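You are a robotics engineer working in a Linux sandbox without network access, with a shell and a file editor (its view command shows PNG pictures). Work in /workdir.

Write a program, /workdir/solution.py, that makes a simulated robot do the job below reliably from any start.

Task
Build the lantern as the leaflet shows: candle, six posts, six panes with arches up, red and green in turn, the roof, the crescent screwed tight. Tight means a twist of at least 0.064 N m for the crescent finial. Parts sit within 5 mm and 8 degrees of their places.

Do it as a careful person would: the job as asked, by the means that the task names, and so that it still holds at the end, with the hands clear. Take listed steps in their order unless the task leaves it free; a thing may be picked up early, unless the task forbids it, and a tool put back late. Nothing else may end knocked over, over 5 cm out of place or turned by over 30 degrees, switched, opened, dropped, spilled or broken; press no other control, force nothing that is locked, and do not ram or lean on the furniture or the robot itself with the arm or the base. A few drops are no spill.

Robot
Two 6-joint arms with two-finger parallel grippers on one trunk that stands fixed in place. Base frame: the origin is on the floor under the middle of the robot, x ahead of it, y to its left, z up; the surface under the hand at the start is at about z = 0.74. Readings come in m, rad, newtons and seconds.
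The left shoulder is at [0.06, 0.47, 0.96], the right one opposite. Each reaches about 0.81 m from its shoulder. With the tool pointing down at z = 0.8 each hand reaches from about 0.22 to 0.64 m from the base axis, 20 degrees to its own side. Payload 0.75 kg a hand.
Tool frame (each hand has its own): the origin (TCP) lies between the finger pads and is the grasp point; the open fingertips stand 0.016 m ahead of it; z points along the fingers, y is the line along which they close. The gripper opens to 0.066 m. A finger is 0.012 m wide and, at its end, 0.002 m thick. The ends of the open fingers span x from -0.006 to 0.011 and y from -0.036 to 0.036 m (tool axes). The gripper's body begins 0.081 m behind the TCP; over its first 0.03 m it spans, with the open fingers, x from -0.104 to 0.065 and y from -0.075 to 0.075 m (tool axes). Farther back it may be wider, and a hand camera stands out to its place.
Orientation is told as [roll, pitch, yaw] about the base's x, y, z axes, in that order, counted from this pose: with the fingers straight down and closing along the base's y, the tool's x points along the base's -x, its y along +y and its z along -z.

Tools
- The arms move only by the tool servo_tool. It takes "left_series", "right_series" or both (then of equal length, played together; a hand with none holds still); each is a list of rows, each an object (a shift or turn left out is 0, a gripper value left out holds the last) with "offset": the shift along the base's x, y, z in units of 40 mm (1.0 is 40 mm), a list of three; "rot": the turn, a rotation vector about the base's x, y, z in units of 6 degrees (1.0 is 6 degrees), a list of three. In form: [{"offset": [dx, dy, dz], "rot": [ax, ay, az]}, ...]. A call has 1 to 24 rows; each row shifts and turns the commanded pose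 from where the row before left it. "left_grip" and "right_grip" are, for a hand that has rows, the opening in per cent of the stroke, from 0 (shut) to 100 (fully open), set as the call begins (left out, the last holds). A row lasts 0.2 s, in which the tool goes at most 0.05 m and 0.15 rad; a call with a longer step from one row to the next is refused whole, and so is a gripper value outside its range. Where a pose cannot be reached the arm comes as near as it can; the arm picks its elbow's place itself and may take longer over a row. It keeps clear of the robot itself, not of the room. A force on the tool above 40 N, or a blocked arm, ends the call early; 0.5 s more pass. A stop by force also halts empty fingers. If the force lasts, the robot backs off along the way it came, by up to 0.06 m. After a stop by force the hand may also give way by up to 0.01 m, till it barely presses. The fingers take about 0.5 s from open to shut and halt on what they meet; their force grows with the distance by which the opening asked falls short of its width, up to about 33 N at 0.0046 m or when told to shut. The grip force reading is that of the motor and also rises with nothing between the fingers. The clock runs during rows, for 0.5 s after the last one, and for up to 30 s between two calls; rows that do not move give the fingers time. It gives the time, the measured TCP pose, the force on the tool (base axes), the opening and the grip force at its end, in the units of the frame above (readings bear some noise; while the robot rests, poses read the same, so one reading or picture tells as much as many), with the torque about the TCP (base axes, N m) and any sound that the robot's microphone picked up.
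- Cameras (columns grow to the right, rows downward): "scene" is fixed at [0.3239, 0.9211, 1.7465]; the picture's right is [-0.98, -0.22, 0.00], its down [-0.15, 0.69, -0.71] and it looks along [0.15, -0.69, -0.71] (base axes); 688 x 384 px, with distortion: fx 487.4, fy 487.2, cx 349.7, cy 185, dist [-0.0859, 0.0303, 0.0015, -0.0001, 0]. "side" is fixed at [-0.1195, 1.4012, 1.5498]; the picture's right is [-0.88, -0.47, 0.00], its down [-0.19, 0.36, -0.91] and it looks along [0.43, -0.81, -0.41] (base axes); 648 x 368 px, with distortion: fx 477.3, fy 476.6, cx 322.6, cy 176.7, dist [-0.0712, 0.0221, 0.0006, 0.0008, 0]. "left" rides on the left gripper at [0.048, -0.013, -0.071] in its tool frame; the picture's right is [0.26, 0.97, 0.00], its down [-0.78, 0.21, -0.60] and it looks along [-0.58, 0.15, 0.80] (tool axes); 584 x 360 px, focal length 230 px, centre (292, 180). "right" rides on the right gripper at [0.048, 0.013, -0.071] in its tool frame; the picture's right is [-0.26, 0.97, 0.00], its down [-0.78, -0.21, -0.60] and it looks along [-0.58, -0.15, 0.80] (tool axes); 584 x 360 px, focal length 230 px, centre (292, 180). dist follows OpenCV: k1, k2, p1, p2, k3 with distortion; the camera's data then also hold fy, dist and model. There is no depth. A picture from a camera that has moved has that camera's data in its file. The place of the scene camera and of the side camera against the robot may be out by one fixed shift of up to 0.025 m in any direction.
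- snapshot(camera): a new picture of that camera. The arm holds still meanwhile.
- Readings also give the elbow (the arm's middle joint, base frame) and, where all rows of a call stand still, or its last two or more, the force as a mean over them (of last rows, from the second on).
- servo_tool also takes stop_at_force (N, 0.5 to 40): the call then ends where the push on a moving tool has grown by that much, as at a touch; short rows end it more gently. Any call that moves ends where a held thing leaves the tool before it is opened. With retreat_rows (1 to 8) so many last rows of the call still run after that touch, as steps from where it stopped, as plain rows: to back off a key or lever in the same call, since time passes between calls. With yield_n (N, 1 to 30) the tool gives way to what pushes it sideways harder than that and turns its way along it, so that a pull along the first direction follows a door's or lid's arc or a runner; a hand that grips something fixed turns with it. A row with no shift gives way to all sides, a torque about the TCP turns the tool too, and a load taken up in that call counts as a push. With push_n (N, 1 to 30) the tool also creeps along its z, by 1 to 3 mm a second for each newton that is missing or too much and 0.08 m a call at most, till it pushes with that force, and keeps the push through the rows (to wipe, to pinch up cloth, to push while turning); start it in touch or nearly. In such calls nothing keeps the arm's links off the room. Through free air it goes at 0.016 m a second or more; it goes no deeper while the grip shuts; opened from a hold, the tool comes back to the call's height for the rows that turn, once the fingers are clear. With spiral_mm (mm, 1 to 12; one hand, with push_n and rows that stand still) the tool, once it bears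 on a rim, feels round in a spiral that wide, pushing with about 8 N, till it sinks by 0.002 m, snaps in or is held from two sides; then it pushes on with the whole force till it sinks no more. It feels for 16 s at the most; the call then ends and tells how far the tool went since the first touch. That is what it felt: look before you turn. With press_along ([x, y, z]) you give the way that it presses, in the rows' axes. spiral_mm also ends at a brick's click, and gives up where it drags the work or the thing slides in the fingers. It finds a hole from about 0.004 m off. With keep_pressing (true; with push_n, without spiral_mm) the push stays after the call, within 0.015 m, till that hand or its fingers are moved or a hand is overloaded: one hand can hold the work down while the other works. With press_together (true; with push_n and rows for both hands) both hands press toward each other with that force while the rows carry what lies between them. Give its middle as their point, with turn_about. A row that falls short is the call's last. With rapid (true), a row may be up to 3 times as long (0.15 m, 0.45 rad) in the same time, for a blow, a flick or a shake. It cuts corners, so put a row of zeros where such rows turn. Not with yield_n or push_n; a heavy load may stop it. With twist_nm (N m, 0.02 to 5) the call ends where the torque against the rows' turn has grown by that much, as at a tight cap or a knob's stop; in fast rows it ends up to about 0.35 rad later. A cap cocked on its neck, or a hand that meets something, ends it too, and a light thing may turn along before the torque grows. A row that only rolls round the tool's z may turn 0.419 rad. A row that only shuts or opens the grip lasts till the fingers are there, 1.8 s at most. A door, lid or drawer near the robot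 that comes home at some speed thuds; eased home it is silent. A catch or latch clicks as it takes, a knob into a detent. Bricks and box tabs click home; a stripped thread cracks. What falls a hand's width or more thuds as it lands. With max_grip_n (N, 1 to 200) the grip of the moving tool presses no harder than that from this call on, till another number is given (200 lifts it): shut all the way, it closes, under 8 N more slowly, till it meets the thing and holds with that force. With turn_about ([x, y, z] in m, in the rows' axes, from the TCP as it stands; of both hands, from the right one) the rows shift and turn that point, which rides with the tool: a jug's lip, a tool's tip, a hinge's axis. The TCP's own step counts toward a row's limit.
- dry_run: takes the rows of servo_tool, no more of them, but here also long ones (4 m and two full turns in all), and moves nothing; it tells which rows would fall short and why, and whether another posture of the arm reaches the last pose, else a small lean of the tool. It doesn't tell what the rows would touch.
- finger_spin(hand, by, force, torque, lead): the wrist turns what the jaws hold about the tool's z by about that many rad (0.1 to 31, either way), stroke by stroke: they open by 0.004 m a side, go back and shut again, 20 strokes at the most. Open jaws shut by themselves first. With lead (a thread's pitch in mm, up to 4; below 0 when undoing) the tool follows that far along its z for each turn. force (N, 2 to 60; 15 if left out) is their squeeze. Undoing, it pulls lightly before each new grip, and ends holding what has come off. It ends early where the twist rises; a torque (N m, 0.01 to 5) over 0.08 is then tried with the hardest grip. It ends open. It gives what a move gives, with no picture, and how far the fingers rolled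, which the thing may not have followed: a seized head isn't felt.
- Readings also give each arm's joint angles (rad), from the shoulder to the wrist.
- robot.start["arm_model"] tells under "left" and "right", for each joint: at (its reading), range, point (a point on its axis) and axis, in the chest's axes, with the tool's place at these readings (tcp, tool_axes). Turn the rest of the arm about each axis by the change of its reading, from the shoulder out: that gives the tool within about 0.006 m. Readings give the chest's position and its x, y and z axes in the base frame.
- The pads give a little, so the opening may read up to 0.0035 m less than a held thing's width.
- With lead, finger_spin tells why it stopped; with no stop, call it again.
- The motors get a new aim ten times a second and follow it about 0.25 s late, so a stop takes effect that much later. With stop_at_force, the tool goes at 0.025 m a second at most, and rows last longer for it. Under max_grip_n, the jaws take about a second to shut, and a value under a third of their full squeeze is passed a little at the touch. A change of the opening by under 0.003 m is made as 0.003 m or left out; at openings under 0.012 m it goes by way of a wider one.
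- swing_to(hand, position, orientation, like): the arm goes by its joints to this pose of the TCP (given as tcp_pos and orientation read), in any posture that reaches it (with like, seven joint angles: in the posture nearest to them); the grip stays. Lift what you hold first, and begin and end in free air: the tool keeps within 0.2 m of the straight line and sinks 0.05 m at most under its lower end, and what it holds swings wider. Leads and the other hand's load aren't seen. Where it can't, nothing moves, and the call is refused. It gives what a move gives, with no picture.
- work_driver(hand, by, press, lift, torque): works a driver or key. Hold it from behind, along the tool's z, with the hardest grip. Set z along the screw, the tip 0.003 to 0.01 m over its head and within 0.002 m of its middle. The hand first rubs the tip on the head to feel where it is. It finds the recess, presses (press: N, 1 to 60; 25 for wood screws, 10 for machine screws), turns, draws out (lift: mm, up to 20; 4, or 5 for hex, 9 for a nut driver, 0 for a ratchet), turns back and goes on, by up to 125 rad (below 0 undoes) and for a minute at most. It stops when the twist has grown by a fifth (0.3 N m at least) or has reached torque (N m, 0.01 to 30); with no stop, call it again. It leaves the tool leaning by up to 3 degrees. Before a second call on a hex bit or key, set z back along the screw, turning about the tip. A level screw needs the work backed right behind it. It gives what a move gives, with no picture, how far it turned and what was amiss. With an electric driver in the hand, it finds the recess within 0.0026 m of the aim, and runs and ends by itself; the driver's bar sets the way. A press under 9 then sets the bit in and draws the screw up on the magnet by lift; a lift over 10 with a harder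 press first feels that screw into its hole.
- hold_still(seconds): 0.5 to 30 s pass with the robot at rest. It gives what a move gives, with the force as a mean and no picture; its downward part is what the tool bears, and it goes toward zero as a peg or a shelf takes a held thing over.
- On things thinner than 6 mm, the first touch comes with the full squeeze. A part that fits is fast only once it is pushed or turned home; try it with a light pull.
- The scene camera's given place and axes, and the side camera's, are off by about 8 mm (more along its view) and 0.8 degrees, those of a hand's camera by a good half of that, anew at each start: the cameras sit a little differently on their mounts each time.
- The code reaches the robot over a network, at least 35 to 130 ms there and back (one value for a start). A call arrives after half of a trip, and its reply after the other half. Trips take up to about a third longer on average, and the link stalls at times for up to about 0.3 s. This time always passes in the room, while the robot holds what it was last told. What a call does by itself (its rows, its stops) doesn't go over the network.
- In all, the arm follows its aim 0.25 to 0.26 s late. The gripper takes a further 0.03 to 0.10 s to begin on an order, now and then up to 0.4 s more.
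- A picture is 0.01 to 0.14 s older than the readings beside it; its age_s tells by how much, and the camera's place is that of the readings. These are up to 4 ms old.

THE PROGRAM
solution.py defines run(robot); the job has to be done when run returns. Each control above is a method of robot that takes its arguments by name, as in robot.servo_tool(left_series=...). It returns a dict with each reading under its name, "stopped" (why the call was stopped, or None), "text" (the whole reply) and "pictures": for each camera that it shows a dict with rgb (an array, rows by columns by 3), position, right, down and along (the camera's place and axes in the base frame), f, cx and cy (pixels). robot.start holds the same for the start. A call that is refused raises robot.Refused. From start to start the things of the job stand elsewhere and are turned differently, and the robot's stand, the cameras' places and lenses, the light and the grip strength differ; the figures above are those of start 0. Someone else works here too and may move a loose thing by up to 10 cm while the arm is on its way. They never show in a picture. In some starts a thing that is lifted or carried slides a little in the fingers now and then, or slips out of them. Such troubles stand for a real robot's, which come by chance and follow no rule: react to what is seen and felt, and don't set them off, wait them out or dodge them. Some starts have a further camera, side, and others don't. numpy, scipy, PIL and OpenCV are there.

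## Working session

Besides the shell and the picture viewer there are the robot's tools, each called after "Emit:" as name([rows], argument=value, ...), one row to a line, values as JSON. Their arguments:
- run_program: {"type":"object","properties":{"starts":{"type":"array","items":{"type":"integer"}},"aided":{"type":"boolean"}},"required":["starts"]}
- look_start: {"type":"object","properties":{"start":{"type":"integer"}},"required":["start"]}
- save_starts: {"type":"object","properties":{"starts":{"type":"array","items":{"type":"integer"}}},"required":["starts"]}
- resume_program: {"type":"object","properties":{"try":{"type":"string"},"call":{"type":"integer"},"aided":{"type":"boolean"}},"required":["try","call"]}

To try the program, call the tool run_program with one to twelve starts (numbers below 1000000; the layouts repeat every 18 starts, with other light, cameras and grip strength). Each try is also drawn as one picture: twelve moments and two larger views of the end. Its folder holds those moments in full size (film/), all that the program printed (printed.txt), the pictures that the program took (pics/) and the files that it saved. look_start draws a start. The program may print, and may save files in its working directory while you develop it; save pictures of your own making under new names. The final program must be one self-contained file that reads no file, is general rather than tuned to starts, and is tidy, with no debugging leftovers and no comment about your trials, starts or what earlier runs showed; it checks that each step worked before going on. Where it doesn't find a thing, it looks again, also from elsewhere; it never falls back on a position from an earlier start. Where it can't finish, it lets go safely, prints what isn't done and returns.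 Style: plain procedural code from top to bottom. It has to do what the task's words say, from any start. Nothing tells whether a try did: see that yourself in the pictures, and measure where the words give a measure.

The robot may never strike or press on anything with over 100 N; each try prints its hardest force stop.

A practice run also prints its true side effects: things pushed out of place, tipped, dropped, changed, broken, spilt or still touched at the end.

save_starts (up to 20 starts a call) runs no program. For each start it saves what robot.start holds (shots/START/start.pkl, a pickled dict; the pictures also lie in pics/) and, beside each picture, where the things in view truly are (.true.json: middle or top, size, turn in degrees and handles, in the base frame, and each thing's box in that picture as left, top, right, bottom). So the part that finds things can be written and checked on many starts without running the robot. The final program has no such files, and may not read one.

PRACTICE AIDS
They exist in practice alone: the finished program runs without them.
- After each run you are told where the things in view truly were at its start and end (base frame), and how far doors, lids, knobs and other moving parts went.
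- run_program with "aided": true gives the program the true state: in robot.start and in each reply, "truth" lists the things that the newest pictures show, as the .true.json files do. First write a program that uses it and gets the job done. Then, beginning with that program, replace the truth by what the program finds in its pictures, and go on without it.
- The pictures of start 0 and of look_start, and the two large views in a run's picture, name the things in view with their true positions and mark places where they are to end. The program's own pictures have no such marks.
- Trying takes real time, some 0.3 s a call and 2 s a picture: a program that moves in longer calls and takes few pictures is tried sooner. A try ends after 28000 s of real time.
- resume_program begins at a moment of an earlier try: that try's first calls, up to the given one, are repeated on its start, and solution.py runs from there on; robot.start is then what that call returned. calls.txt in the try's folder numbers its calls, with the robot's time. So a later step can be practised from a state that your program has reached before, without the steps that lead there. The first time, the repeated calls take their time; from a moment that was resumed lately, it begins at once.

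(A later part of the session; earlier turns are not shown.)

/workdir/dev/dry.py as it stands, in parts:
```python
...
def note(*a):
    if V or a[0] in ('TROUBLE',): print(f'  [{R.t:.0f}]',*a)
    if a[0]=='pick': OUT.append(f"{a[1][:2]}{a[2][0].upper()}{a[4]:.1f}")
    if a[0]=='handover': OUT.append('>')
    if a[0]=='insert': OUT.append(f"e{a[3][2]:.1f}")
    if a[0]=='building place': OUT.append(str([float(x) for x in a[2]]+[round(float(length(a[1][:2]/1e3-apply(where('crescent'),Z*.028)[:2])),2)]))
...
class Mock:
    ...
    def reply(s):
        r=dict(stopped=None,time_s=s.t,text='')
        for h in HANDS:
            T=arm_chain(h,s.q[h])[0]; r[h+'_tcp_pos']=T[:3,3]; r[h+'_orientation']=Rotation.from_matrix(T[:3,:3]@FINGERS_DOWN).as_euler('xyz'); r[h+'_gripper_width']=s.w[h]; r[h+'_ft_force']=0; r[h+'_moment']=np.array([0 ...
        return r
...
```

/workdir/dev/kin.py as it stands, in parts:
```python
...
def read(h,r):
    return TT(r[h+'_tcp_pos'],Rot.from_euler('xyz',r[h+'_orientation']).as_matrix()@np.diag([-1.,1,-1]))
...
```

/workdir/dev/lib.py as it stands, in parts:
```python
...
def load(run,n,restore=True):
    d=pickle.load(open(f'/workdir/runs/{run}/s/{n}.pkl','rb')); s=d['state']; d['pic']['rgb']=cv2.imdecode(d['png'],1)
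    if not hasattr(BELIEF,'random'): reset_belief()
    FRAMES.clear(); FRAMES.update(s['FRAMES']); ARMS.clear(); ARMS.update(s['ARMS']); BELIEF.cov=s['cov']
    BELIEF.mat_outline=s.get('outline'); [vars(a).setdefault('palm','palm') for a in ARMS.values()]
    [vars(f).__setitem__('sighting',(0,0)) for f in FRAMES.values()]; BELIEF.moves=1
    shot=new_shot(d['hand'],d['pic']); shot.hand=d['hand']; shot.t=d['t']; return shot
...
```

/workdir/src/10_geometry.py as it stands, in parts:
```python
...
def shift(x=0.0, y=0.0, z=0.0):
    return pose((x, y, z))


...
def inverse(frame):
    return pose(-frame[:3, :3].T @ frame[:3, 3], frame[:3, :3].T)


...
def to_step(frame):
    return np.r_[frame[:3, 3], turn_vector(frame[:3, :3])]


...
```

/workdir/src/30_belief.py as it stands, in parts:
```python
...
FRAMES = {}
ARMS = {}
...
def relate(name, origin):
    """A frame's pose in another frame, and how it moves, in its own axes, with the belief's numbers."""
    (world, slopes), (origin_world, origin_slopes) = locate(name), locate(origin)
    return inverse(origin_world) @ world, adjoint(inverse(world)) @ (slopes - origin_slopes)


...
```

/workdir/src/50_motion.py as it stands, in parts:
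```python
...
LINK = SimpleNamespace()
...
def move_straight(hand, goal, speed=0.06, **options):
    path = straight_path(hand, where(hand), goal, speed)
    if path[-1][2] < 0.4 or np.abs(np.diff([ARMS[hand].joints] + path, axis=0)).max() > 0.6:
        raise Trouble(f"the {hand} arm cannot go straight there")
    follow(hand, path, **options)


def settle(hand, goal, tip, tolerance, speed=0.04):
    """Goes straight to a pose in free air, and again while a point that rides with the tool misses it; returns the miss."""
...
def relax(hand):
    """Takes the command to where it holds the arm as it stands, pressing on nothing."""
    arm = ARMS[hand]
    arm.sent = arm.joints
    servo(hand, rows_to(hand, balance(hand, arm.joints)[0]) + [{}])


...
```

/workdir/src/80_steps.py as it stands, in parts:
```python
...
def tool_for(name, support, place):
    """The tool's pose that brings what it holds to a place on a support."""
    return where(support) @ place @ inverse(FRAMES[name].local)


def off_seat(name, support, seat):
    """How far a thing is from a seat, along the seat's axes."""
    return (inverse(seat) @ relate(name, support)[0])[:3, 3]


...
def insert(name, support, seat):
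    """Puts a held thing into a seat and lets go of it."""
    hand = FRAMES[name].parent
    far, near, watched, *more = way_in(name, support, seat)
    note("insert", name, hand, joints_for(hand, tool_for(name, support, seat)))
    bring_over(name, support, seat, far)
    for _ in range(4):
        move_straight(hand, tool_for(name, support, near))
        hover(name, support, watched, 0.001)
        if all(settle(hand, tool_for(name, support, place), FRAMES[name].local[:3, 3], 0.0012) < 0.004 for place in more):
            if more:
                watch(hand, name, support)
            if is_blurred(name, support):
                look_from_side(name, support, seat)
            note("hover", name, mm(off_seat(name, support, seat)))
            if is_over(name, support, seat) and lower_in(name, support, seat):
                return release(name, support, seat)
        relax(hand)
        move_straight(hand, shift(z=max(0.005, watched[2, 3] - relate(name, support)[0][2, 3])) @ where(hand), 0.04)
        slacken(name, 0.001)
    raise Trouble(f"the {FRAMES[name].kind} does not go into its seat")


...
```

```bash
cd /workdir && ls runs/050_start269/pics | grep png | sort -n | tail -n 75 | tr '\n' ' '; cat dev/show.py; cat dev/hooks.py dev/full.py
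```

```text
930_right.png 931_left.png 947_right.png 948_left.png 961_right.png 962_left.png 974_right.png 975_left.png 994_right.png 995_left.png 997_left.png 1000_right.png 1002_left.png 1006_right.png 1007_left.png 1023_right.png 1024_left.png 1034_right.png 1035_left.png 1048_right.png 1049_left.png 1060_right.png 1061_left.png 1063_left.png 1065_right.png 1067_left.png 1072_right.png 1073_left.png 1084_right.png 1085_left.png 1100_right.png 1101_left.png 1115_right.png 1116_left.png 1130_right.png 1131_left.png 1133_left.png 1135_right.png 1136_left.png 1140_right.png 1141_left.png 1156_right.png 1157_left.png 1168_right.png 1169_left.png 1183_right.png 1184_left.png 1198_right.png 1200_left.png 1202_left.png 1204_right.png 1206_left.png 1211_right.png 1212_left.png 1225_right.png 1226_left.png 1239_right.png 1240_left.png 1253_right.png 1254_left.png 1264_right.png 1266_left.png 1269_left.png 1271_left.png 1273_left.png 1275_left.png 1276_left.png 1279_right.png 1281_left.png 1285_right.png 1286_left.png 1291_right.png 1292_left.png 1296_left.png 1297_right.png """show.py run n:name,name ... -> /tmp/s.png ; fits anew from the saved belief"""
exec(open('/workdir/dev/lib.py').read())
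run=sys.argv[1]; ims=[]; N=int(os.environ.get('N',420))
for a in sys.argv[2:]:
    n,_,names=a.partition(':'); shot=load(run,int(n)); raw=names.endswith('!'); names=names.rstrip('!')
    if not names: ims.append(square(shot.rgb,N)); continue
    fits=[fit_thing(shot,k) for k in names.split(',')]; print(n,[None if f is None else (round(f.quality,2),len(f.trust),round(f.surprise,1),(f.step*1e3).round(1)) for f in fits])
    u=np.vstack([f.edges.pixels for f in fits if f is not None]+[np.zeros((0,2))])
    if not len(u): ims.append(square(shot.rgb,N)); continue
    c=(u.min(0)+u.max(0))/2; r=(u.max(0)-u.min(0)).max()/2+12; box=np.r_[np.maximum(c-r,0),np.minimum(c+r,shot.size)]
    ims.append(drawfit(shot,[] if raw else fits,N,box))
k=max(1,1300//N); H=[max(i.shape[0] for i in ims[j:j+k]) for j in range(0,len(ims),k)]; out=np.zeros((sum(H),N*min(k,len(ims))+2,3),np.uint8)
for i,im in enumerate(ims): y=sum(H[:i//k]); out[y:y+im.shape[0],i%k*N:i%k*N+im.shape[1]]=im
cv2.imwrite('/tmp/s.png',out[...,::-1])
# ======== development hooks
import pickle as _pk, time as _tm, json as _js, glob as _gl, os as _os, traceback as _tb
np.set_printoptions(precision=2,suppress=True,linewidth=200)
_LOG=open('log.txt','a'); _N=[0]; _CALL=[0]; _T0=_tm.time()
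def log(*a): print(f"[{LINK.reply['time_s']:6.1f} c{_CALL[0]}]",*a,file=_LOG,flush=True)
def _state(): return dict(FRAMES=FRAMES,ARMS=ARMS,cov=BELIEF.cov,outline=BELIEF.mat_outline,SEATS=SEATS)
def _restore(s):
    FRAMES.clear(); FRAMES.update(s['FRAMES']); ARMS.clear(); ARMS.update(s['ARMS']); BELIEF.cov=s['cov']
    [vars(f).__setitem__('sighting',(0,0)) for f in FRAMES.values()]; [vars(a).setdefault('palm','palm') for a in ARMS.values()]; BELIEF.mat_outline=s.get('outline'); SEATS.update(s.get('SEATS',{})); BELIEF.tints=s.get('tints',{})
_new_shot=new_shot
def new_shot(hand,picture):
    s=_new_shot(hand,picture); _N[0]+=1; s.n=_N[0]; _os.makedirs('s',exist_ok=True)
    st=_state(); st['cov']=st['cov'].astype(np.float64)
    _pk.dump(dict(hand=hand,pic={k:v for k,v in picture.items() if k!='rgb'},png=cv2.imencode('.png',picture['rgb'])[1],state=st,t=LINK.reply['time_s'],call=_CALL[0]),open(f's/{s.n}.pkl','wb'))
    return s
class _Rb:
    def __init__(s,rb): s._rb=rb; s.start=rb.start; s.Refused=rb.Refused; s.truth=rb.start.get('truth')
    def __getattr__(s,k):
        f=getattr(s._rb,k)
        def g(**a):
            r=f(**a); _CALL[0]+=1
            if r.get('truth'): s.truth=r['truth']
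            if r.get('stopped'): log('STOPPED',k,r['stopped'])
            snd=[l for l in str(r.get('text')).split('\n') if 'sound' in l.lower() or 'heard' in l.lower()]
            if snd: log('SOUND',snd)
            return r
        return g
def mm(v): return (np.asarray(v)*1e3).round(2)
def checkpoint(tag): _pk.dump(dict(_state(),tints=BELIEF.tints,call=_CALL[0],n=_N[0]),open(f'cp_{tag}.pkl','wb')); log('CHECKPOINT',tag,'call',_CALL[0])
def resume(robot,path):
    LINK.robot=_Rb(robot); LINK.lenses=_pk.load(open("/workdir/dev/lenses.pkl","rb")); reset_belief(); s=_pk.load(open(path,'rb')); _restore(s); _CALL[0]=s['call']; take_readings(robot.start)
def start_no(): return int(_os.getcwd().split('start')[-1].split('_')[0])
KIND={'lantern base':'base','battery candle':'candle','brass post':'post','red pane':'red pane','green pane':'green pane','lantern roof':'roof','crescent finial':'crescent'}
def truth_list(s):
    L=[]
    for f in _gl.glob(f'/workdir/shots/{s%18}/pics/*.true.json'):
        for t in _js.load(open(f))['things']:
            if t['name'] in KIND and not any(length(np.array(t['centre'])-u['centre'])<.004 for u in L): L.append(t)
    return L
def from_truth(L,sig=1.):
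    M=inverse(FRAMES['mat'].local); G=lambda n:[t for t in L if t['name'].endswith(n)]
    for n,k in (('base','base'),('roof','roof'),('candle','candle')):
        t=G(n)[0]; add_frame(k,'mat',M@shift(*t['centre'][:2],.752)@spin(Z,np.radians(t['yaw'])),spread((.001*sig,.001*sig,.0001),(.001,.001,.01*sig)),k)
    for n,k,PL in (('post','post rack',POST_PLACES),('pane','pane rack',PANE_PLACES)):
        c=np.mean([t['centre'] for t in G(n)],0); yaw=np.radians(np.median([t['yaw'] for t in G(n)])+90)
        T=shift(c[0],c[1],.752)@spin(Z,wrap(yaw,np.pi)); add_frame(k,'mat',M@T,spread((.002*sig,.002*sig,.0001),(.001,.001,.01*sig)),k)
        for i,p in enumerate(PL):
            t=min(G(n),key=lambda t:length((T@p)[:2,3]-t['centre'][:2]))
            add_frame(f'{n} {i}',k,p,spread((.0005,.0005,.0002),(.025,.01 if n=='pane' else .025,.02)),KIND[t['name']])
    t=G('finial')[0]; c=np.array(t['centre'])
    if t['tilt']<20: add_frame('crescent','mat',M@shift(c[0],c[1],.752)@spin(Z,np.radians(t['yaw'])),spread((.002,.002,.0001),(.002,.002,.03)),'crescent')
    else:
        add_frame('crescent','mat',M@pose(c)@spin(Z,np.radians(t['yaw']))@spin(X,np.radians(t['tilt']))@shift(z=-.0285),spread(.002,.03),'crescent')

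_run=None
def guarded(f):
    def g(robot):
        try: f(robot)
        except Exception: log(_tb.format_exc()); print('FAILED',_tb.format_exc().strip().split('\n')[-1])
    return g
def note(*a): log(*[np.round(x,2) if isinstance(x,(float,np.floating)) else x for x in a])
def log_fit(shot,name,fit,moved):
    log('  shot',shot.n,shot.hand,name,'none' if fit is None else f"{'' if merit(fit)>=GOOD_FIT else 'X'}{fit.quality:.2f}/{len(fit.trust)}/s{fit.surprise:.1f}{' MOVED' if moved else ''}")
_servo=servo
def servo(hand,rows,opening=None,**o):
    try: _servo(hand,rows,opening,**o)
    finally: print(_CALL[0],hand,len(rows),*np.r_[ARMS[hand].joints,ARMS[hand].aim,ARMS[hand].sag,ARMS[hand].opening,LINK.reply[hand+'_ft_force']].round(4),file=_SV,flush=True)
_SV=open('servo.txt','a')
def truth_note(tag,kinds=None):
    L=LINK.robot.truth
    if not L: return
    L=L['things'] if isinstance(L,dict) else L
    b=[t for t in L if t['name']=='lantern base']
    if not b: return
    b=b[0]; out=[]
    for t in L:
        d=np.array(t['centre'])-b['centre']
        if t is not b and t['name'] in KIND and length(d[:2])<.09 and (kinds is None or KIND[t['name']] in kinds):
            out.append(f"{KIND[t['name']][:3]} r{length(d[:2])*1e3:.0f} z{t['centre'][2]*1e3:.0f} t{t['tilt']}"+(f" y{(t['yaw']-b['yaw']+30)%60-30:.0f}" if 'roof' in t['name'] else ''))
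    log('TRUTH',tag,b['centre'][:2],'; '.join(out))
_is_seated=is_seated
def is_seated(name,support,seat): truth_note(name,[FRAMES[name].kind]); return _is_seated(name,support,seat)
_run=run
def run(robot): _run(_Rb(robot))
run=guarded(run)
```

```bash
cd /workdir && python3 - <<'E'
import cv2,numpy as np
P='runs/050_start269/pics/'
L=['1006_right','1007_left','1023_right','1024_left','1156_right','1157_left']
ims=[cv2.imread(P+n+'.png') for n in L]
for im,n in zip(ims,L): cv2.putText(im,n,(5,20),0,.6,(0,255,255),2)
cv2.imwrite('/tmp/s.png',np.vstack([np.hstack(ims[i:i+2]) for i in (0,2,4)]))
E
cat runs/050_start269/pics/1023_right.json; cat src/65_grips.py
```

```text
{"position": [0.4243, -0.0027, 0.9812], "right": [-0.2997, -0.9509, -0.0773], "down": [-0.9533, 0.2954, 0.0627], "along": [-0.0368, 0.0924, -0.995], "f": 229.5, "cx": 292.0, "cy": 180.0, "age_s": 0.05}# ---------------------------------------------------------------- choosing grips
# A grip is the tool's pose in the thing's frame, with the width between the fingers.

PAD = shift(-0.003, 0, -0.008)  # from the middle of the finger pads to the TCP
TIP = shift(-0.0036, 0, -0.016)  # from the middle of the fingertips to the TCP
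REACH_IN, LIFT = 0.04, 0.03  # the straight approach to a grip, and the lift after it
MARGIN = 0.0015  # between the fingers and what stands round a grip
HANDOVER_COST, RELAY_COST = 1.0, 3.5
YAWS = [spin(Z, angle) for angle in np.arange(12) * np.pi / 6]
END_OVER_END = shift(z=POST_LENGTH) @ spin(X, np.pi)
SAME_LOOK = {"candle": YAWS, "post": YAWS + [END_OVER_END @ yaw for yaw in YAWS], "roof": YAWS[::2], "base": YAWS[::2],
             "red pane": YAWS[::6], "green pane": YAWS[::6], "crescent": YAWS[::6]}
SCREW_GRIP = SimpleNamespace(tool=shift(z=0.041) @ spin(Y, np.pi), width=0.003, cost=0.0)  # on the moon, as on a wing nut


def fan(frame, width, cost=0.0, leans=np.arange(-15, 16) * np.pi / 16):
    """The grips that close along a frame's y, coming down its z or leaning from that."""
    return [SimpleNamespace(tool=frame @ spin(Y, np.pi + lean) @ PAD, width=width, cost=cost) for lean in leans]


def skim(frame, width, depth, cost):
    """Such grips with the fingertips alone, whose lowest corner gets so far below the frame."""
    return [SimpleNamespace(tool=frame @ shift(z=0.005 * abs(np.sin(lean)) - depth) @ spin(Y, np.pi + lean) @ TIP,
                            width=width, cost=cost + lean ** 2) for lean in np.arange(-4, 5) * 0.22]


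def all_grips():
    pane = [grip for x, z, cost in ((0, 0.018, 0), (0.012, 0.016, 0.1), (-0.012, 0.016, 0.1), (0.012, 0.045, 0.2), (-0.012, 0.045, 0.2))
            for grip in fan(shift(x, 0, PANE_HEIGHT - z), PANE_THICKNESS, cost)]
    some = np.arange(-4, 5) * 0.2
    moon = [SCREW_GRIP] + fan(shift(z=0.033), SCREW_GRIP.width, 2 * HANDOVER_COST, leans=(0.5, -0.5, 0.8, -0.8, 1.2, -1.2))
    nut = [SimpleNamespace(tool=grip.tool @ shift(z=-back), width=grip.width, cost=80 * back) for back in (0, 0.004)
           for yaw in np.arange(12) * np.pi / 12 for grip in fan(spin(Z, yaw) @ shift(z=0.007), 2 * NUT_RADIUS)]
    return {"candle": fan(shift(z=0.032), 2 * CANDLE_RADIUS) + fan(shift(z=0.02), 2 * CANDLE_RADIUS, 0.2),
            "post": (fan(shift(z=POST_LENGTH - 0.016), 2 * POST_RADIUS) + fan(shift(z=POST_LENGTH - 0.045), 2 * POST_RADIUS, 0.3)),
            "red pane": pane, "green pane": pane,
            "roof": [grip for yaw in YAWS[:2] for grip in fan(yaw @ shift(z=0.0715), 0.0252, leans=some)],
            "crescent": moon + nut,
            "base": fan(slot_pose(0) @ shift(z=0.011), 0.0093, leans=some) + fan(slot_pose(0) @ shift(z=0.011) @ YAWS[6], 0.0093, leans=some)}


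def fallen_grips():
    """More grips, for parts that lie or lean: a post by its side, a pane by its edges or its foot."""
    post = [grip for z, cost in ((0.5, 0), (0.25, 0.5), (0.75, 0.5)) for depth in (0.004, 0.008)
            for grip in skim(shift(z=z * POST_LENGTH) @ spin(Y, np.pi / 2), 2 * POST_RADIUS, depth, cost + 1 - 60 * depth)]
    pane = [grip for z, cost in ((0.5, 0), (0.3, 0.7), (0.7, 0.7), (0.12, 1.5), (0.88, 1.5)) for depth in (0.0012, 0.006) for yaw in YAWS[3::6]
            for grip in skim(shift(z=z * PANE_HEIGHT) @ FLAT @ yaw, PANE_WIDTH, depth, cost + 1.5 - 100 * depth)]
    pane += [grip for x, z in ((0, 0.018), (0.012, 0.04), (-0.012, 0.04)) for grip in fan(shift(x, 0, z), PANE_THICKNESS, 0.5)]
    return {"post": post, "red pane": pane, "green pane": pane}


GRIPS, FALLEN_GRIPS = all_grips(), fallen_grips()
# Grips low down on a long part, by which it can be passed on when no single hand-over will do.
RELAYS = {kind: [(0.0, grip) for height in (0.02, 0.055) for grip in fan(shift(z=height), GRIPS[kind][0].width, leans=(1.2, -1.2, 1.9, -1.9))]
          for kind in ("post", "red pane", "green pane")}


def opening_for(width):
    return min(width + (0.016 if width < 0.02 else 0.012), FULL_OPENING)


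def tool_cost(hand, tool, lift):
    """How awkward it is to have the tool at a pose, and a little above it and behind it."""
    if tool[2, 2] > -0.25:
        return np.inf
    cost = strain(joints_for(hand, tool)) + 0.5 * np.arccos(min(1, -tool[2, 2])) ** 2
    if cost < np.inf:
        cost += 0.3 * max(strain(joints_for(hand, near)) for near in (shift(z=lift) @ tool, tool @ shift(z=-REACH_IN)))
    return cost


def has_room(hand, tool, width, room, margin=MARGIN):
    """Whether a hand can come straight to a pose and close there to a width; for none, it comes shut."""
    opening = width and opening_for(width)
    fingers, palm = hand_parts(tool, opening)
    return (gap([fingers, hand_parts(tool, width)[0]], room) > margin and gap([palm], room) > margin + 0.006
            and arm_gap(hand, joints_for(hand, tool @ shift(z=-REACH_IN / 2)), opening, room) > margin + 0.002
            and arm_gap(hand, joints_for(hand, tool @ shift(z=-REACH_IN)), opening, room) > margin + 0.004)


def likenesses(name, places):
    """The places, and the other poses there in which a thing would look the same."""
    return [place @ same for place in places for same in SAME_LOOK[FRAMES[name].kind]]


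def usable_grips(hand, name, places, grips, room, margin=MARGIN):
    """Of some grips, those that a hand can have on a thing at one of some places: cost, grip and the tool's pose."""
    kind, found = FRAMES[name].kind, []
    itself = pack([(shape_of(name), np.eye(4))])
    for grip in grips:
        tools = [place @ grip.tool for place in likenesses(name, places)]
        costs = [tool_cost(hand, tool, LIFT) for tool in tools]
        if min(costs) < 4 and (kind == "base" or gap(hand_parts(grip.tool, grip.width + 0.003), itself) > 0.0005):
            best = next((k for k in np.argsort(costs)[:6] if costs[k] < 4 and has_room(hand, tools[k], grip.width, room, margin)), None)
            if best is not None:
                found.append((costs[best] + grip.cost, grip, tools[best]))
    return sorted(found, key=lambda option: option[0])


def second_grips(name, first, width, options):
    """The grips among the options, in all their likenesses, that a second hand can take beside a first one."""
    kind = FRAMES[name].kind
    giver = pack(hand_parts(first, opening_for(width)))
    for cost, grip, *_ in options:
        for second in (same @ grip.tool for same in SAME_LOOK[kind]):
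            if -0.8 < first[:3, 2] @ second[:3, 2] < 0.25:
                fingers, palm = hand_parts(second, opening_for(grip.width))
                if gap([fingers], giver) > 0.005 and gap([palm], giver) > 0.02:
                    yield cost, second, grip.width


def choose_grip(name, endings, margin=MARGIN):
    """The cost, hand, grip and width with which to pick a thing up so that it can reach one of the endings."""
    kind, here, best = FRAMES[name].kind, where(name), (np.inf,)
    grips = GRIPS[kind] + FALLEN_GRIPS.get(kind, []) * (FRAMES[name].parent == "mat")
    for hand in HANDS:
        for cost, grip, tool in usable_grips(hand, name, [here], grips, surroundings(hand, [name, OTHER[hand]]), margin):
            first, relayed = inverse(here) @ tool, RELAY_COST if kind in RELAYS else np.inf
            rest = min(relayed, next((more for more, other, _ in endings[hand] if other is grip), np.inf))
            if cost / 2 + HANDOVER_COST < min(best[0], cost / 2 + rest):
                onward = next(second_grips(name, first, grip.width, endings[OTHER[hand]][:25]), (np.inf,))
                rest = min(rest, HANDOVER_COST + onward[0])
            if cost / 2 + rest < best[0]:
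                best = (cost / 2 + rest, hand, first, grip.width)
    return best


def meeting_place(giver, name, second, width):
    """A pose of the held thing in which the other hand can take its grip; None if there is none."""
    taker, first = OTHER[giver], inverse(FRAMES[name].local)
    random, options = BELIEF.random, []
    for _ in range(2500):
        tool = pose(random.uniform((0.3, -0.08, 0.94), (0.45, 0.08, 1.06)),
                    tool_axes(-SIDE[giver] * random.normal(1.2, 0.5), random.uniform(0, 1.7), random.uniform(-np.pi, np.pi)))
        place = tool @ inverse(first)
        cost = strain(joints_for(giver, tool))
        if cost < 1.5:
            cost += strain(joints_for(taker, place @ second)) + strain(joints_for(taker, place @ second @ shift(z=-0.07))) / 2
            options.append((cost + 0.3 * (1 + place[:3, 2] @ -Z), place))
    rooms = {hand: surroundings(hand, [name, OTHER[hand]]) for hand in HANDS}
    for cost, place in sorted(options, key=lambda option: option[0])[:20]:
        if (cost < 3 and arm_gap(giver, joints_for(giver, place @ first), FULL_OPENING, rooms[giver], load_of(giver)) > 0.025
                and arm_gap(taker, joints_for(taker, place @ second), opening_for(width), rooms[taker]) > 0.025):
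            return place
    return None
```

View /tmp/s.png

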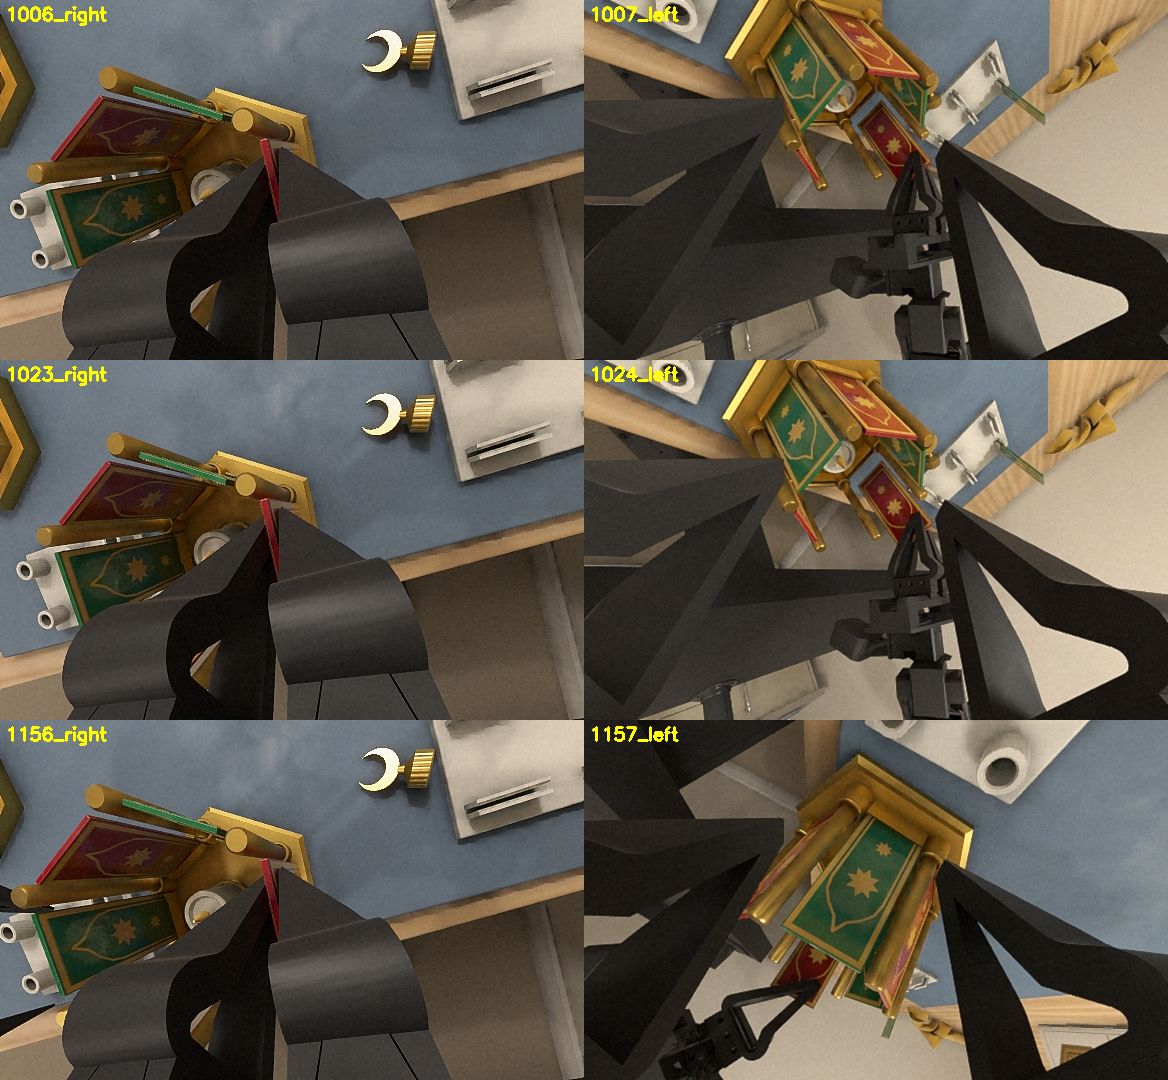

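```bash
cd /workdir && python3 - <<'E'
import re
s=open('src/80_steps.py').read()
old='''        if all(settle(hand, tool_for(name, support, place), FRAMES[name].local[:3, 3], 0.0012) < 0.004 for place in more):
'''
new='''        note("watched", mm(off_seat(name, support, seat)), mm(to_step(inverse(seat) @ relate(name, support)[0])[3:]), ARMS[hand].joints)
        if all(settle(hand, tool_for(name, support, place), FRAMES[name].local[:3, 3], 0.0012) < 0.004 for place in more):
'''
assert old in s
s=s.replace(old,new)
old='''        relax(hand)
        move_straight(hand, shift(z=max(0.005, watched'''
new='''        note("not in", mm(off_seat(name, support, seat)), mm(ARMS[hand].sent - ARMS[hand].joints), mm(ARMS[hand].sag), LINK.reply[hand + "_ft_force"])
        relax(hand)
        move_straight(hand, shift(z=max(0.005, watched'''
assert old in s
s=s.replace(old,new)
open('src/80_steps.py','w').write(s)
E
python3 dev/build.py hooks full
```

```text
(no output)
```

Emit:
run_program(starts=[269], aided=true)

```text
start 269: the program ran to its end; ended at 1329 s after 1029 calls; force stops 0; side effects: none; picture: runs/051_start269/film.png
truly, at the start (base frame, m): lantern base middle [0.589, 0.039, 0.768], turned -93.0 degrees; battery candle middle [0.365, 0.075, 0.785], turned -57.0 degrees; brass post middle [0.407, 0.321, 0.817], turned -92.0 degrees; red pane middle [0.424, -0.167, 0.816], turned -92.0 degrees; brass post middle [0.405, 0.261, 0.817], turned -92.0 degrees; green pane middle [0.499, -0.169, 0.816], turned -92.0 degrees; brass post middle [0.403, 0.201, 0.817], turned -92.0 degrees; red pane middle [0.574, -0.172, 0.816], turned -92.0 degrees; brass post middle [0.467, 0.319, 0.817], turned -92.0 degrees; green pane middle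 [0.421, -0.252, 0.816], turned -92.0 degrees; brass post middle [0.465, 0.259, 0.817], turned -92.0 degrees; red pane middle [0.496, -0.254, 0.816], turned -92.0 degrees; brass post middle [0.463, 0.199, 0.817], turned -92.0 degrees; green pane middle [0.571, -0.257, 0.816], turned -92.0 degrees; lantern roof middle [0.629, 0.341, 0.796], turned 2.0 degrees; crescent finial middle [0.479, -0.098, 0.761], turned 153.0 degrees
truly, at the end (base frame, m): lantern base middle [0.42, 0.077, 0.768], turned -66.0 degrees; battery candle middle [0.42, 0.078, 0.797], turned -122.0 degrees; brass post middle [0.352, 0.085, 0.821], turned -124.0 degrees; red pane middle [0.372, 0.112, 0.82], turned 54.0 degrees; brass post middle [0.38, 0.022, 0.821], turned -120.0 degrees; green pane middle [0.468, 0.043, 0.82], turned -126.0 degrees; brass post middle [0.488, 0.07, 0.821], turned -121.0 degrees; red pane middle [0.414, 0.019, 0.82], turned 174.0 degrees; brass post middle [0.393, 0.14, 0.821], turned -94.0 degrees; green pane middle [0.428, 0.136, 0.82], turned -6.0 degrees; brass post middle [0.46, 0.133, 0.821], turned -97.0 degrees; red pane middle [0.476, 0.102, 0.82], turned -66.0 degrees; brass post middle [0.448, 0.015, 0.821], turned -58.0 degrees; green pane middle [0.366, 0.054, 0.82], turned -66.0 degrees; lantern roof middle [0.421, 0.077, 0.911], turned -6.0 degrees; crescent finial middle [0.421, 0.077, 0.972], turned -23.0 degrees
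The lantern is built.
```

```bash
cd /workdir && cp tmp/solution_050.py solution.py; grep -v "shot" runs/051_start269/log.txt | sed -n '/CHECKPOINT posts/,$p' | cut -c1-190 | grep -v "feel\|TRUTH" | head -120
```

```text
[ 430.5 c340] CHECKPOINT posts call 340
[ 430.5 c340] endings pane 1 {'left': [0.03, 0.1, 0.17], 'right': []}
[ 436.7 c342] pick pane 1 right lean 0.98 [-20.32   0.    68.95] [0.1  0.68 1.7  1.12 1.13 0.88]
[ 447.1 c348] at grip pane 1 [-1.38  0.26  1.   -1.86 -3.71  3.53]
[ 448.1 c349] gripped 1.8 3.0
[ 449.7 c351] handover pane 1 [  0.29  -0.   102.54] [0.84 0.48 1.24 0.84 1.2  1.63] [-1.05  0.16  1.4   0.03  1.12  0.07]
[ 469.6 c360] at grip pane 1 [ 0.34  0.29  0.16 -0.54  4.22  0.11]
[ 470.4 c361] gripped 1.8 3.0
[ 476.9 c366] insert pane 1 left [-0.67  0.57  1.45 -0.25  0.76  0.64]
[ 480.6 c368] side False True
[ 487.1 c374] watched [ -0.27 -12.07  26.66] [-1.66  3.58 -5.08] [-0.65  0.56  1.38 -0.23  0.86  0.63]
[ 493.2 c382] hover pane 1 [ 0.7  -2.29 12.01]
[ 493.2 c382]   tilt 0.01
[ 500.6 c389]   down [-0.25 -2.03  3.37] [1.7, 2.7, 4.5]
[ 500.6 c391]   seen [-0.44 -2.54  3.35] 0.36
[ 500.6 c391]   seen [-0.44 -2.54  3.35] 0.36
[ 505.1 c396] seat pane 1 [ -0.11  -3.77   1.1  -26.63   3.01 -27.03]
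[ 509.6 c398] seat pane 1 [ -0.95  -3.08  -1.5  -17.32 -18.23  -0.75]
[ 509.6 c398] endings pane 0 {'left': [0.01, 0.04, 0.11], 'right': []}
[ 514.6 c400] pick pane 0 right lean 0.98 [-20.32   0.    68.95] [0.12 0.53 2.03 1.24 1.06 0.69]
[ 525.4 c406] at grip pane 0 [-1.27 -0.25  1.57 -4.97 -5.29 -8.67]
[ 526.4 c407] gripped 1.8 3.0
[ 528.0 c409] handover pane 0 [  0.29  -0.   102.54] [0.74 0.3  1.39 0.53 1.05 1.64] [-1.05  0.32  1.26  0.14  0.8   0.25]
[ 544.6 c416] at grip pane 0 [ 1.07 -0.24  1.06  5.51  3.01 -1.66]
[ 545.6 c417] gripped 1.8 3.0
[ 552.0 c422] insert pane 0 left [-0.86  0.43  1.7   0.42  0.73 -1.01]
[ 557.4 c424] side False True
[ 563.7 c430] watched [  0.38 -12.19  27.59] [ 0.97 -4.73  1.51] [-0.83  0.36  1.69  0.36  0.82 -0.93]
[ 572.6 c441] hover pane 0 [ 0.53  0.63 16.43]
[ 572.6 c441]   tilt 0.01
[ 579.0 c447]   down [-1.4   0.    0.13] [0.6, -3.6, 6.9]
[ 579.0 c449]   seen [-1.09  0.07 -0.04] 0.48
[ 579.0 c449]   seen [-1.09  0.07 -0.04] 0.48
[ 583.0 c454] seat pane 0 [-0.92  0.09 -0.59 -5.77 -6.47 -0.14]
[ 583.0 c454] seat pane 0 [-0.92  0.09 -0.59 -5.77 -6.47 -0.14]
[ 583.0 c454] endings pane 3 {'left': [0.05, 0.06, 0.08], 'right': [1.56]}
[ 587.5 c456] pick pane 3 right lean 0.98 [-20.32  -0.    68.95] [0.34 0.56 1.95 1.37 0.94 0.76]
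[ 599.5 c462] at grip pane 3 [-0.97  0.38  0.55  2.36 -3.33  3.36]
[ 600.4 c463] gripped 1.8 3.0
[ 601.8 c465] handover pane 3 [  5.83   0.   100.24] [0.91 0.51 1.16 0.32 0.69 2.23] [-0.73  0.22  1.37 -0.3   1.03 -2.02]
[ 624.2 c476] at grip pane 3 [ 0.54  0.08  0.18 -0.13  0.6   7.79]
[ 625.2 c477] gripped 1.8 3.0
[ 632.2 c482] insert pane 3 left [-1.03  0.63  1.36  0.4   1.31  1.05]
[ 640.8 c485] side False True
[ 650.2 c494] watched [ -0.39 -11.16  27.07] [ 4.93  4.51 -3.69] [-1.04  0.55  1.4   0.4   1.35  1.06]
[ 657.8 c504] side True True
[ 661.2 c506] hover pane 3 [-0.88  1.63 18.66]
[ 661.2 c506]   tilt 0.01
[ 672.1 c517]   down [0.81 0.83 1.64] [0.2, -2.2, 3.9]
[ 672.1 c519]   seen [0.71 0.57 1.5 ] 1.02
[ 672.1 c519] side True True
[ 674.6 c521]   seen [0.63 0.06 0.72] 0.7
[ 678.1 c526] seat pane 3 [ 0.51 -0.54 -0.48 -3.35 -1.04 11.35]
[ 678.1 c526] seat pane 3 [ 0.51 -0.54 -0.48 -3.35 -1.04 11.35]
[ 678.1 c526] endings pane 2 {'left': [2.75, 2.87, 3.11], 'right': [1.21]}
[ 683.9 c528] pick pane 4 right lean 0.58 [ 10.05   0.   104.32] [ 0.45  0.64  1.4   0.58  0.98 -1.46]
[ 693.2 c534] at grip pane 4 [ 0.97  0.66  2.49 -0.1   2.3   5.2 ]
[ 694.1 c535] gripped 1.8 3.0
[ 695.5 c537] insert pane 4 right [ 0.91  0.9   0.91 -0.03  0.8  -0.1 ]
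[ 702.8 c540] side False True
[ 710.4 c547] watched [ -0.86 -11.91  23.84] [ 0.61  2.94 -2.24] [ 0.88  0.89  0.84 -0.02  0.88 -0.13]
[ 721.9 c561] hover pane 4 [-0.62  0.72 16.98]
[ 721.9 c561]   tilt 0.0
[ 734.9 c574]   down [ 0.93 -0.41  1.45] [3.4, 3.6, 4.9]
[ 734.9 c576]   seen [ 0.87 -0.22  0.7 ] 0.46
[ 734.9 c576]   seen [ 0.87 -0.22  0.7 ] 0.46
[ 738.6 c581] seat pane 4 [  0.58  -0.56  -0.59 -26.11   4.21  -6.77]
[ 738.6 c581] seat pane 4 [  0.58  -0.56  -0.59 -26.11   4.21  -6.77]
[ 738.6 c581] endings pane 5 {'left': [0.14, 0.22, 0.27], 'right': [1.54, 1.72, 2.33]}
[ 744.5 c583] pick pane 5 right lean 0.58 [  5.06   0.   100.99] [0.38 0.88 0.96 0.52 1.18 1.75]
[ 759.2 c590] at grip pane 5 [-0.48  0.15  0.18  3.66  6.1   0.45]
[ 760.2 c591] gripped 1.8 3.0
[ 764.4 c595] insert pane 5 right [ 1.12  0.93  0.86 -0.68  1.26 -1.74]
[ 780.0 c599] side False True
[ 788.8 c608] watched [ -0.28 -10.83  26.57] [ 5.69 -0.03 -5.45] [ 1.12  0.84  0.94 -0.68  1.25 -1.75]
[ 797.4 c619] hover pane 5 [-0.89 -0.61 15.36]
[ 797.4 c619]   tilt 0.0
[ 808.4 c630]   down [1.1  0.46 0.65] [1.3, 4.3, 5.0]
[ 808.4 c632]   seen [0.67 0.43 0.49] 0.48
[ 808.4 c632]   seen [0.67 0.43 0.49] 0.48
[ 812.3 c637] seat pane 5 [  0.47  -0.67  -0.75  -3.35   2.61 -17.33]
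[ 812.3 c637] seat pane 5 [  0.47  -0.67  -0.75  -3.35   2.61 -17.33]
[ 812.3 c637] endings pane 2 {'left': [0.01, 0.02, 0.1], 'right': [0.85, 1.2, 1.34]}
[ 817.7 c639] pick pane 2 right lean 0.78 [  8.46   0.   103.78] [ 0.18  0.79  1.21  0.78  1.2  -1.76]
[ 828.7 c646] at grip pane 2 [ 0.76  0.11  0.08 -0.84 -2.52 -6.81]
[ 829.6 c647] gripped 1.8 3.0
[ 831.2 c649] insert pane 2 right [ 0.85  0.87  1.05  0.77  1.08 -1.55]
[ 835.8 c651] side False True
[ 846.0 c659] watched [-0.47 11.43 26.37] [-0.52 -0.18  0.34] [ 0.87  0.79  1.12  0.76  1.08 -1.52]
[ 853.6 c669] hover pane 2 [-0.25 -0.85 17.05]
[ 853.6 c669]   tilt 0.0
[ 865.7 c681]   down [-0.85 -0.71 -0.08] [0.6, -0.2, 5.6]
[ 865.7 c683]   seen [-0.8  -1.08 -0.34] 0.53
[ 865.7 c683] side True True
[ 869.4 c685]   seen [-0.37 -0.92 -0.24] 0.45
[ 873.2 c690] seat pane 2 [-1.06 -0.95  0.38  3.91  9.7  13.5 ]
[ 873.2 c690] seat pane 2 [-1.06 -0.95  0.38  3.91  9.7  13.5 ]
[ 873.2 c690] CHECKPOINT panes call 690
[ 888.6 c697] seat candle [-0.11 -0.01  1.12 -4.09  4.69  0.17]
[ 888.6 c697] seat candle [-0.11 -0.01  1.12 -4.09  4.69  0.17]
[ 888.6 c697] seat post 3 [ 0.5   0.31 -0.14 -2.23 -4.85  0.02]
[ 888.6 c697] seat post 3 [ 0.5   0.31 -0.14 -2.23 -4.85  0.02]
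[ 888.6 c697] seat post 0 [-0.97  0.01 -0.16  2.06 13.02 -0.01]
[ 888.6 c697] seat post 0 [-0.97  0.01 -0.16  2.06 13.02 -0.01]
[ 888.6 c697] seat post 1 [-0.69  0.99  0.12  8.43 -0.99 -0.01]
[ 888.6 c697] seat post 1 [-0.69  0.99  0.12  8.43 -0.99 -0.01]
[ 888.6 c697] seat post 4 [-0.14  0.35 -0.41  2.33  0.29 -0.  ]
[ 888.6 c697] seat post 4 [-0.14  0.35 -0.41  2.33  0.29 -0.  ]
[ 888.6 c697] seat post 2 [-0.24 -0.14  0.44  1.66 -2.39 -0.01]
[ 888.6 c697] seat post 2 [-0.24 -0.14  0.44  1.66 -2.39 -0.01]
[ 888.6 c697] seat post 5 [-0.25 -0.01 -0.11  3.72  5.29 -0.02]
[ 888.6 c697] seat post 5 [-0.25 -0.01 -0.11  3.72  5.29 -0.02]
[ 888.6 c697] seat pane 1 [ -0.56  -5.14  -0.64 -25.67   8.67  -7.32]
[ 888.6 c698] seat pane 1 [ -1.31   0.23  -1.7   14.38 -33.26 -18.1 ]
[ 888.6 c698] seat pane 0 [-0.89 -0.08 -0.67 -1.14 -2.12  1.71]
[ 888.6 c698] seat pane 0 [-0.89 -0.08 -0.67 -1.14 -2.12  1.71]
[ 888.6 c698] seat pane 3 [ 0.8  -0.39 -0.41 -5.14  2.85  3.64]
[ 888.6 c698] seat pane 3 [ 0.8  -0.39 -0.41 -5.14  2.85  3.64]
[ 888.6 c698] seat pane 4 [ -1.68   1.17  -0.4   10.1   15.32 -33.86]
[ 888.6 c698] seat pane 4 [ -1.68   1.17  -0.4   10.1   15.32 -33.86]
```

```bash
cd /workdir; ls -l --time-style=full-iso runs/051_start269/printed.txt; cmp solution.py tmp/solution_050.py && echo tidy-in-place; python3 - <<'E'
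import json,glob,numpy as np
fs=sorted(glob.glob('runs/050_start269/pics/*_right.json'),key=lambda f:int(f.split('/')[-1].split('_')[0]))
for f in fs[-52:]:
    j=json.load(open(f)); print(f.split('/')[-1][:-11],j['position'],np.round(j['along'],3),np.round(j['right'],3))
E
sed -n 1,80p src/20_shapes.py
```

```text
-rw-r--r-- 1 agent agent 22 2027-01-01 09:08:28.514341619 +0000 runs/051_start269/printed.txt
tidy-in-place
756 [0.4184, -0.0029, 0.9089] [ 0.647  0.656 -0.388] [-0.697  0.716  0.049]
765 [0.4185, -0.0038, 0.8933] [ 0.65   0.654 -0.386] [-0.694  0.718  0.048]
771 [0.4055, -0.0207, 0.9268] [ 0.65   0.656 -0.383] [-0.694  0.718  0.051]
773 [0.44, -0.132, 0.9538] [ 0.72  -0.367 -0.589] [0.679 0.548 0.489]
775 [0.5849, -0.1806, 0.9682] [-0.155 -0.116 -0.981] [ 0.974 -0.182 -0.132]
780 [0.5837, -0.1553, 0.9664] [-0.157 -0.121 -0.98 ] [ 0.978 -0.157 -0.137]
786 [0.4125, -0.0183, 0.9948] [ 0.062  0.082 -0.995] [-0.3   -0.949 -0.097]
792 [0.4225, -0.003, 0.9807] [-0.036  0.081 -0.996] [-0.303 -0.951 -0.066]
804 [0.4227, -0.0032, 0.9727] [-0.043  0.08  -0.996] [-0.308 -0.949 -0.063]
817 [0.4232, -0.0021, 0.9826] [-0.041  0.093 -0.995] [-0.304 -0.95  -0.076]
831 [0.4232, -0.0023, 0.9775] [-0.045  0.088 -0.995] [-0.303 -0.95  -0.07 ]
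844 [0.4212, -0.005, 0.9748] [-0.049  0.089 -0.995] [-0.309 -0.948 -0.07 ]
851 [0.4227, -0.0228, 0.9905] [-0.042  0.086 -0.995] [-0.302 -0.951 -0.07 ]
856 [0.4242, -0.0031, 0.9779] [-0.04   0.088 -0.995] [-0.305 -0.95  -0.072]
870 [0.4233, -0.0017, 0.9785] [-0.039  0.088 -0.995] [-0.298 -0.952 -0.073]
881 [0.4247, -0.0022, 0.9758] [-0.048  0.086 -0.995] [-0.297 -0.952 -0.068]
897 [0.4236, -0.0027, 0.9756] [-0.048  0.08  -0.996] [-0.297 -0.953 -0.063]
917 [0.4236, 0.0003, 0.9781] [-0.052  0.083 -0.995] [-0.297 -0.953 -0.064]
923 [0.4218, -0.0223, 0.9894] [-0.045  0.081 -0.996] [-0.294 -0.954 -0.064]
930 [0.4245, -0.001, 0.979] [-0.038  0.08  -0.996] [-0.295 -0.953 -0.066]
947 [0.4228, -0.0019, 0.9723] [-0.047  0.072 -0.996] [-0.299 -0.953 -0.055]
961 [0.424, -0.0021, 0.9752] [-0.047  0.079 -0.996] [-0.293 -0.954 -0.062]
974 [0.424, -0.0008, 0.9792] [-0.041  0.088 -0.995] [-0.294 -0.953 -0.072]
994 [0.4218, 0.0003, 0.968] [-0.054  0.082 -0.995] [-0.3   -0.952 -0.062]
1000 [0.421, -0.0229, 0.989] [-0.049  0.079 -0.996] [-0.291 -0.955 -0.062]
1006 [0.423, -0.0021, 0.9781] [-0.041  0.088 -0.995] [-0.297 -0.952 -0.072]
1023 [0.4243, -0.0027, 0.9812] [-0.037  0.092 -0.995] [-0.3   -0.951 -0.077]
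1034 [0.4235, -0.0021, 0.9737] [-0.043  0.075 -0.996] [-0.292 -0.955 -0.059]
1048 [0.4244, -0.0014, 0.979] [-0.04   0.079 -0.996] [-0.293 -0.954 -0.064]
1060 [0.4218, -0.0027, 0.9744] [-0.05   0.094 -0.994] [-0.301 -0.951 -0.075]
1065 [0.4225, -0.0222, 0.9924] [-0.034  0.086 -0.996] [-0.295 -0.953 -0.072]
1072 [0.4237, -0.0024, 0.976] [-0.048  0.079 -0.996] [-0.301 -0.952 -0.061]
1084 [0.4243, -0.0016, 0.9786] [-0.042  0.083 -0.996] [-0.296 -0.953 -0.067]
1100 [0.4235, -0.0017, 0.9749] [-0.046  0.076 -0.996] [-0.297 -0.953 -0.059]
1115 [0.4239, -0.0023, 0.9764] [-0.041  0.074 -0.996] [-0.299 -0.952 -0.058]
1130 [0.4231, -0.0022, 0.9742] [-0.043  0.089 -0.995] [-0.304 -0.95  -0.072]
1135 [0.4218, -0.0227, 0.9884] [-0.049  0.078 -0.996] [-0.293 -0.954 -0.061]
1140 [0.4239, -0.0015, 0.981] [-0.037  0.087 -0.996] [-0.297 -0.952 -0.072]
1156 [0.4236, -0.002, 0.9745] [-0.045  0.077 -0.996] [-0.304 -0.951 -0.06 ]
1168 [0.4239, -0.0018, 0.9797] [-0.036  0.087 -0.996] [-0.301 -0.951 -0.072]
1183 [0.4231, -0.0019, 0.9758] [-0.044  0.081 -0.996] [-0.3   -0.952 -0.064]
1198 [0.4218, -0.0017, 0.9745] [-0.045  0.084 -0.995] [-0.309 -0.949 -0.066]
1204 [0.422, -0.0221, 0.9918] [-0.046  0.084 -0.995] [-0.3   -0.952 -0.067]
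1211 [0.4241, -0.0033, 0.9746] [-0.054  0.073 -0.996] [-0.303 -0.952 -0.053]
1225 [0.4243, -0.0014, 0.9763] [-0.051  0.078 -0.996] [-0.298 -0.953 -0.06 ]
1239 [0.4243, -0.0022, 0.9783] [-0.05   0.082 -0.995] [-0.301 -0.952 -0.063]
1253 [0.4238, -0.0021, 0.9708] [-0.055  0.072 -0.996] [-0.298 -0.953 -0.052]
1264 [0.426, -0.0052, 0.9754] [-0.1    0.075 -0.992] [-0.306 -0.951 -0.041]
1279 [0.585, -0.1466, 0.9613] [-0.168 -0.25  -0.954] [ 0.975 -0.184 -0.123]
1285 [0.5869, -0.146, 0.9555] [-0.162 -0.25  -0.954] [ 0.973 -0.201 -0.112]
1291 [0.5873, -0.145, 0.9392] [-0.156 -0.246 -0.957] [ 0.974 -0.203 -0.106]
1297 [0.5857, -0.1621, 0.9684] [-0.168 -0.247 -0.954] [ 0.972 -0.204 -0.119]
# ---------------------------------------------------------------- shapes of the things
# A shape has edge points to match, round walls whose outline depends on the viewpoint,
# and convex solids that hide what lies behind them.

POST_RADIUS, POST_LENGTH = 0.006, 0.115
PANE_WIDTH, PANE_THICKNESS, PANE_HEIGHT = 0.047, 0.003, 0.112
SOCKET_CIRCLE, BASE_FLOOR, WELL_TOP, SLOT_TOP, SOCKET_TOP = 0.068, 0.012, 0.0187, 0.0255, 0.0316
SLOT_CIRCLE = SOCKET_CIRCLE * np.cos(np.pi / 6)
RACK_FLOOR = 0.008
CANDLE_RADIUS, CANDLE_HEIGHT = 0.019, 0.0467
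KNOB_RADIUS, KNOB_TOP, STUD_TOP = 0.0126, 0.078, 0.088
NUT_RADIUS, NUT_HEIGHT = 0.0132, 0.0118

# What a thing's colour adds to the background's, as a direction in red, green and blue.
CONTRAST = {"brass": (0.6, 0.4, -1.0), "white": (0.8, 0.4, -0.2), "wax": (0, 0, 0), "black": (-0.5, -0.5, -0.5),
            "red": (0.5, -0.4, -0.7), "green": (-0.3, 0.3, -0.8)}
DARKER = (-1.0, -1.0, -1.0)


def new_shape(colour):
    return SimpleNamespace(colour=colour, edges=[], rounds=[], solids=[])


def corners(radius, z, count=6, centre=(0, 0)):
    angles = np.arange(count) * 2 * np.pi / count
    return np.c_[centre[0] + radius * np.cos(angles), centre[1] + radius * np.sin(angles), np.full(count, z)]


def rectangle(x0, x1, y0, y1, z):
    return np.array([[x0, y0, z], [x1, y0, z], [x1, y1, z], [x0, y1, z]])


def add_points(shape, points, along, contrast=(0, 0, 0), normal=Z):
    """Adds edge points; contrast is the change of colour toward their left, seen from the normal's side."""
    along = np.broadcast_to(along, points.shape)
    shape.edges.append(np.c_[points, along, np.cross(normal, along), np.broadcast_to(contrast, points.shape)])


def add_edge(shape, start, end, spacing=0.005, **look):
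    count = max(1, round(length(end - start) / spacing))
    add_points(shape, start + np.outer((np.arange(count) + 0.5) / count, end - start), unit(end - start), **look)


def add_outline(shape, outline, spacing=0.005, **look):
    for start, end in zip(outline, np.roll(outline, -1, axis=0)):
        add_edge(shape, start, end, spacing, **look)


def add_circle(shape, radius, z, count=20, centre=(0, 0), **look):
    add_points(shape, corners(radius, z, count, centre), np.cross(Z, corners(1, 0, count)), **look)


def add_solid(shape, lower, upper):
    """Adds the convex solid between two outlines that run anticlockwise as seen from the upper one."""
    up = np.cross(lower[1] - lower[0], lower[2] - lower[1])
    normals = unit(np.vstack([np.cross(np.roll(lower, -1, axis=0) - lower, upper - lower), up, -up]))
    planes = np.c_[normals, -(normals * np.vstack([lower, upper[0], lower[0]])).sum(1)]
    shape.solids.append((planes, np.vstack([lower, upper])))


def add_block(shape, lower, upper, spacing=0.005):
    """Adds a solid with all its edges."""
    add_solid(shape, lower, upper)
    add_outline(shape, lower, spacing)
    add_outline(shape, upper, spacing)
    for start, end in zip(lower, upper):
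        add_edge(shape, start, end, spacing)


def add_round(shape, radius, z0, z1, centre=(0, 0), top_radius=None, spacing=0.004):
    """Adds an upright cylinder or cone."""
    top_radius = top_radius or radius
    count = max(2, round((z1 - z0) / spacing))
    for part in (np.arange(count) + 0.5) / count:
        shape.rounds.append((*centre, z0 + part * (z1 - z0), radius + part * (top_radius - radius),
                             (top_radius - radius) / (z1 - z0)))
    add_solid(shape, corners(radius, z0, 12, centre), corners(top_radius, z1, 12, centre))


def finish(shape):
```

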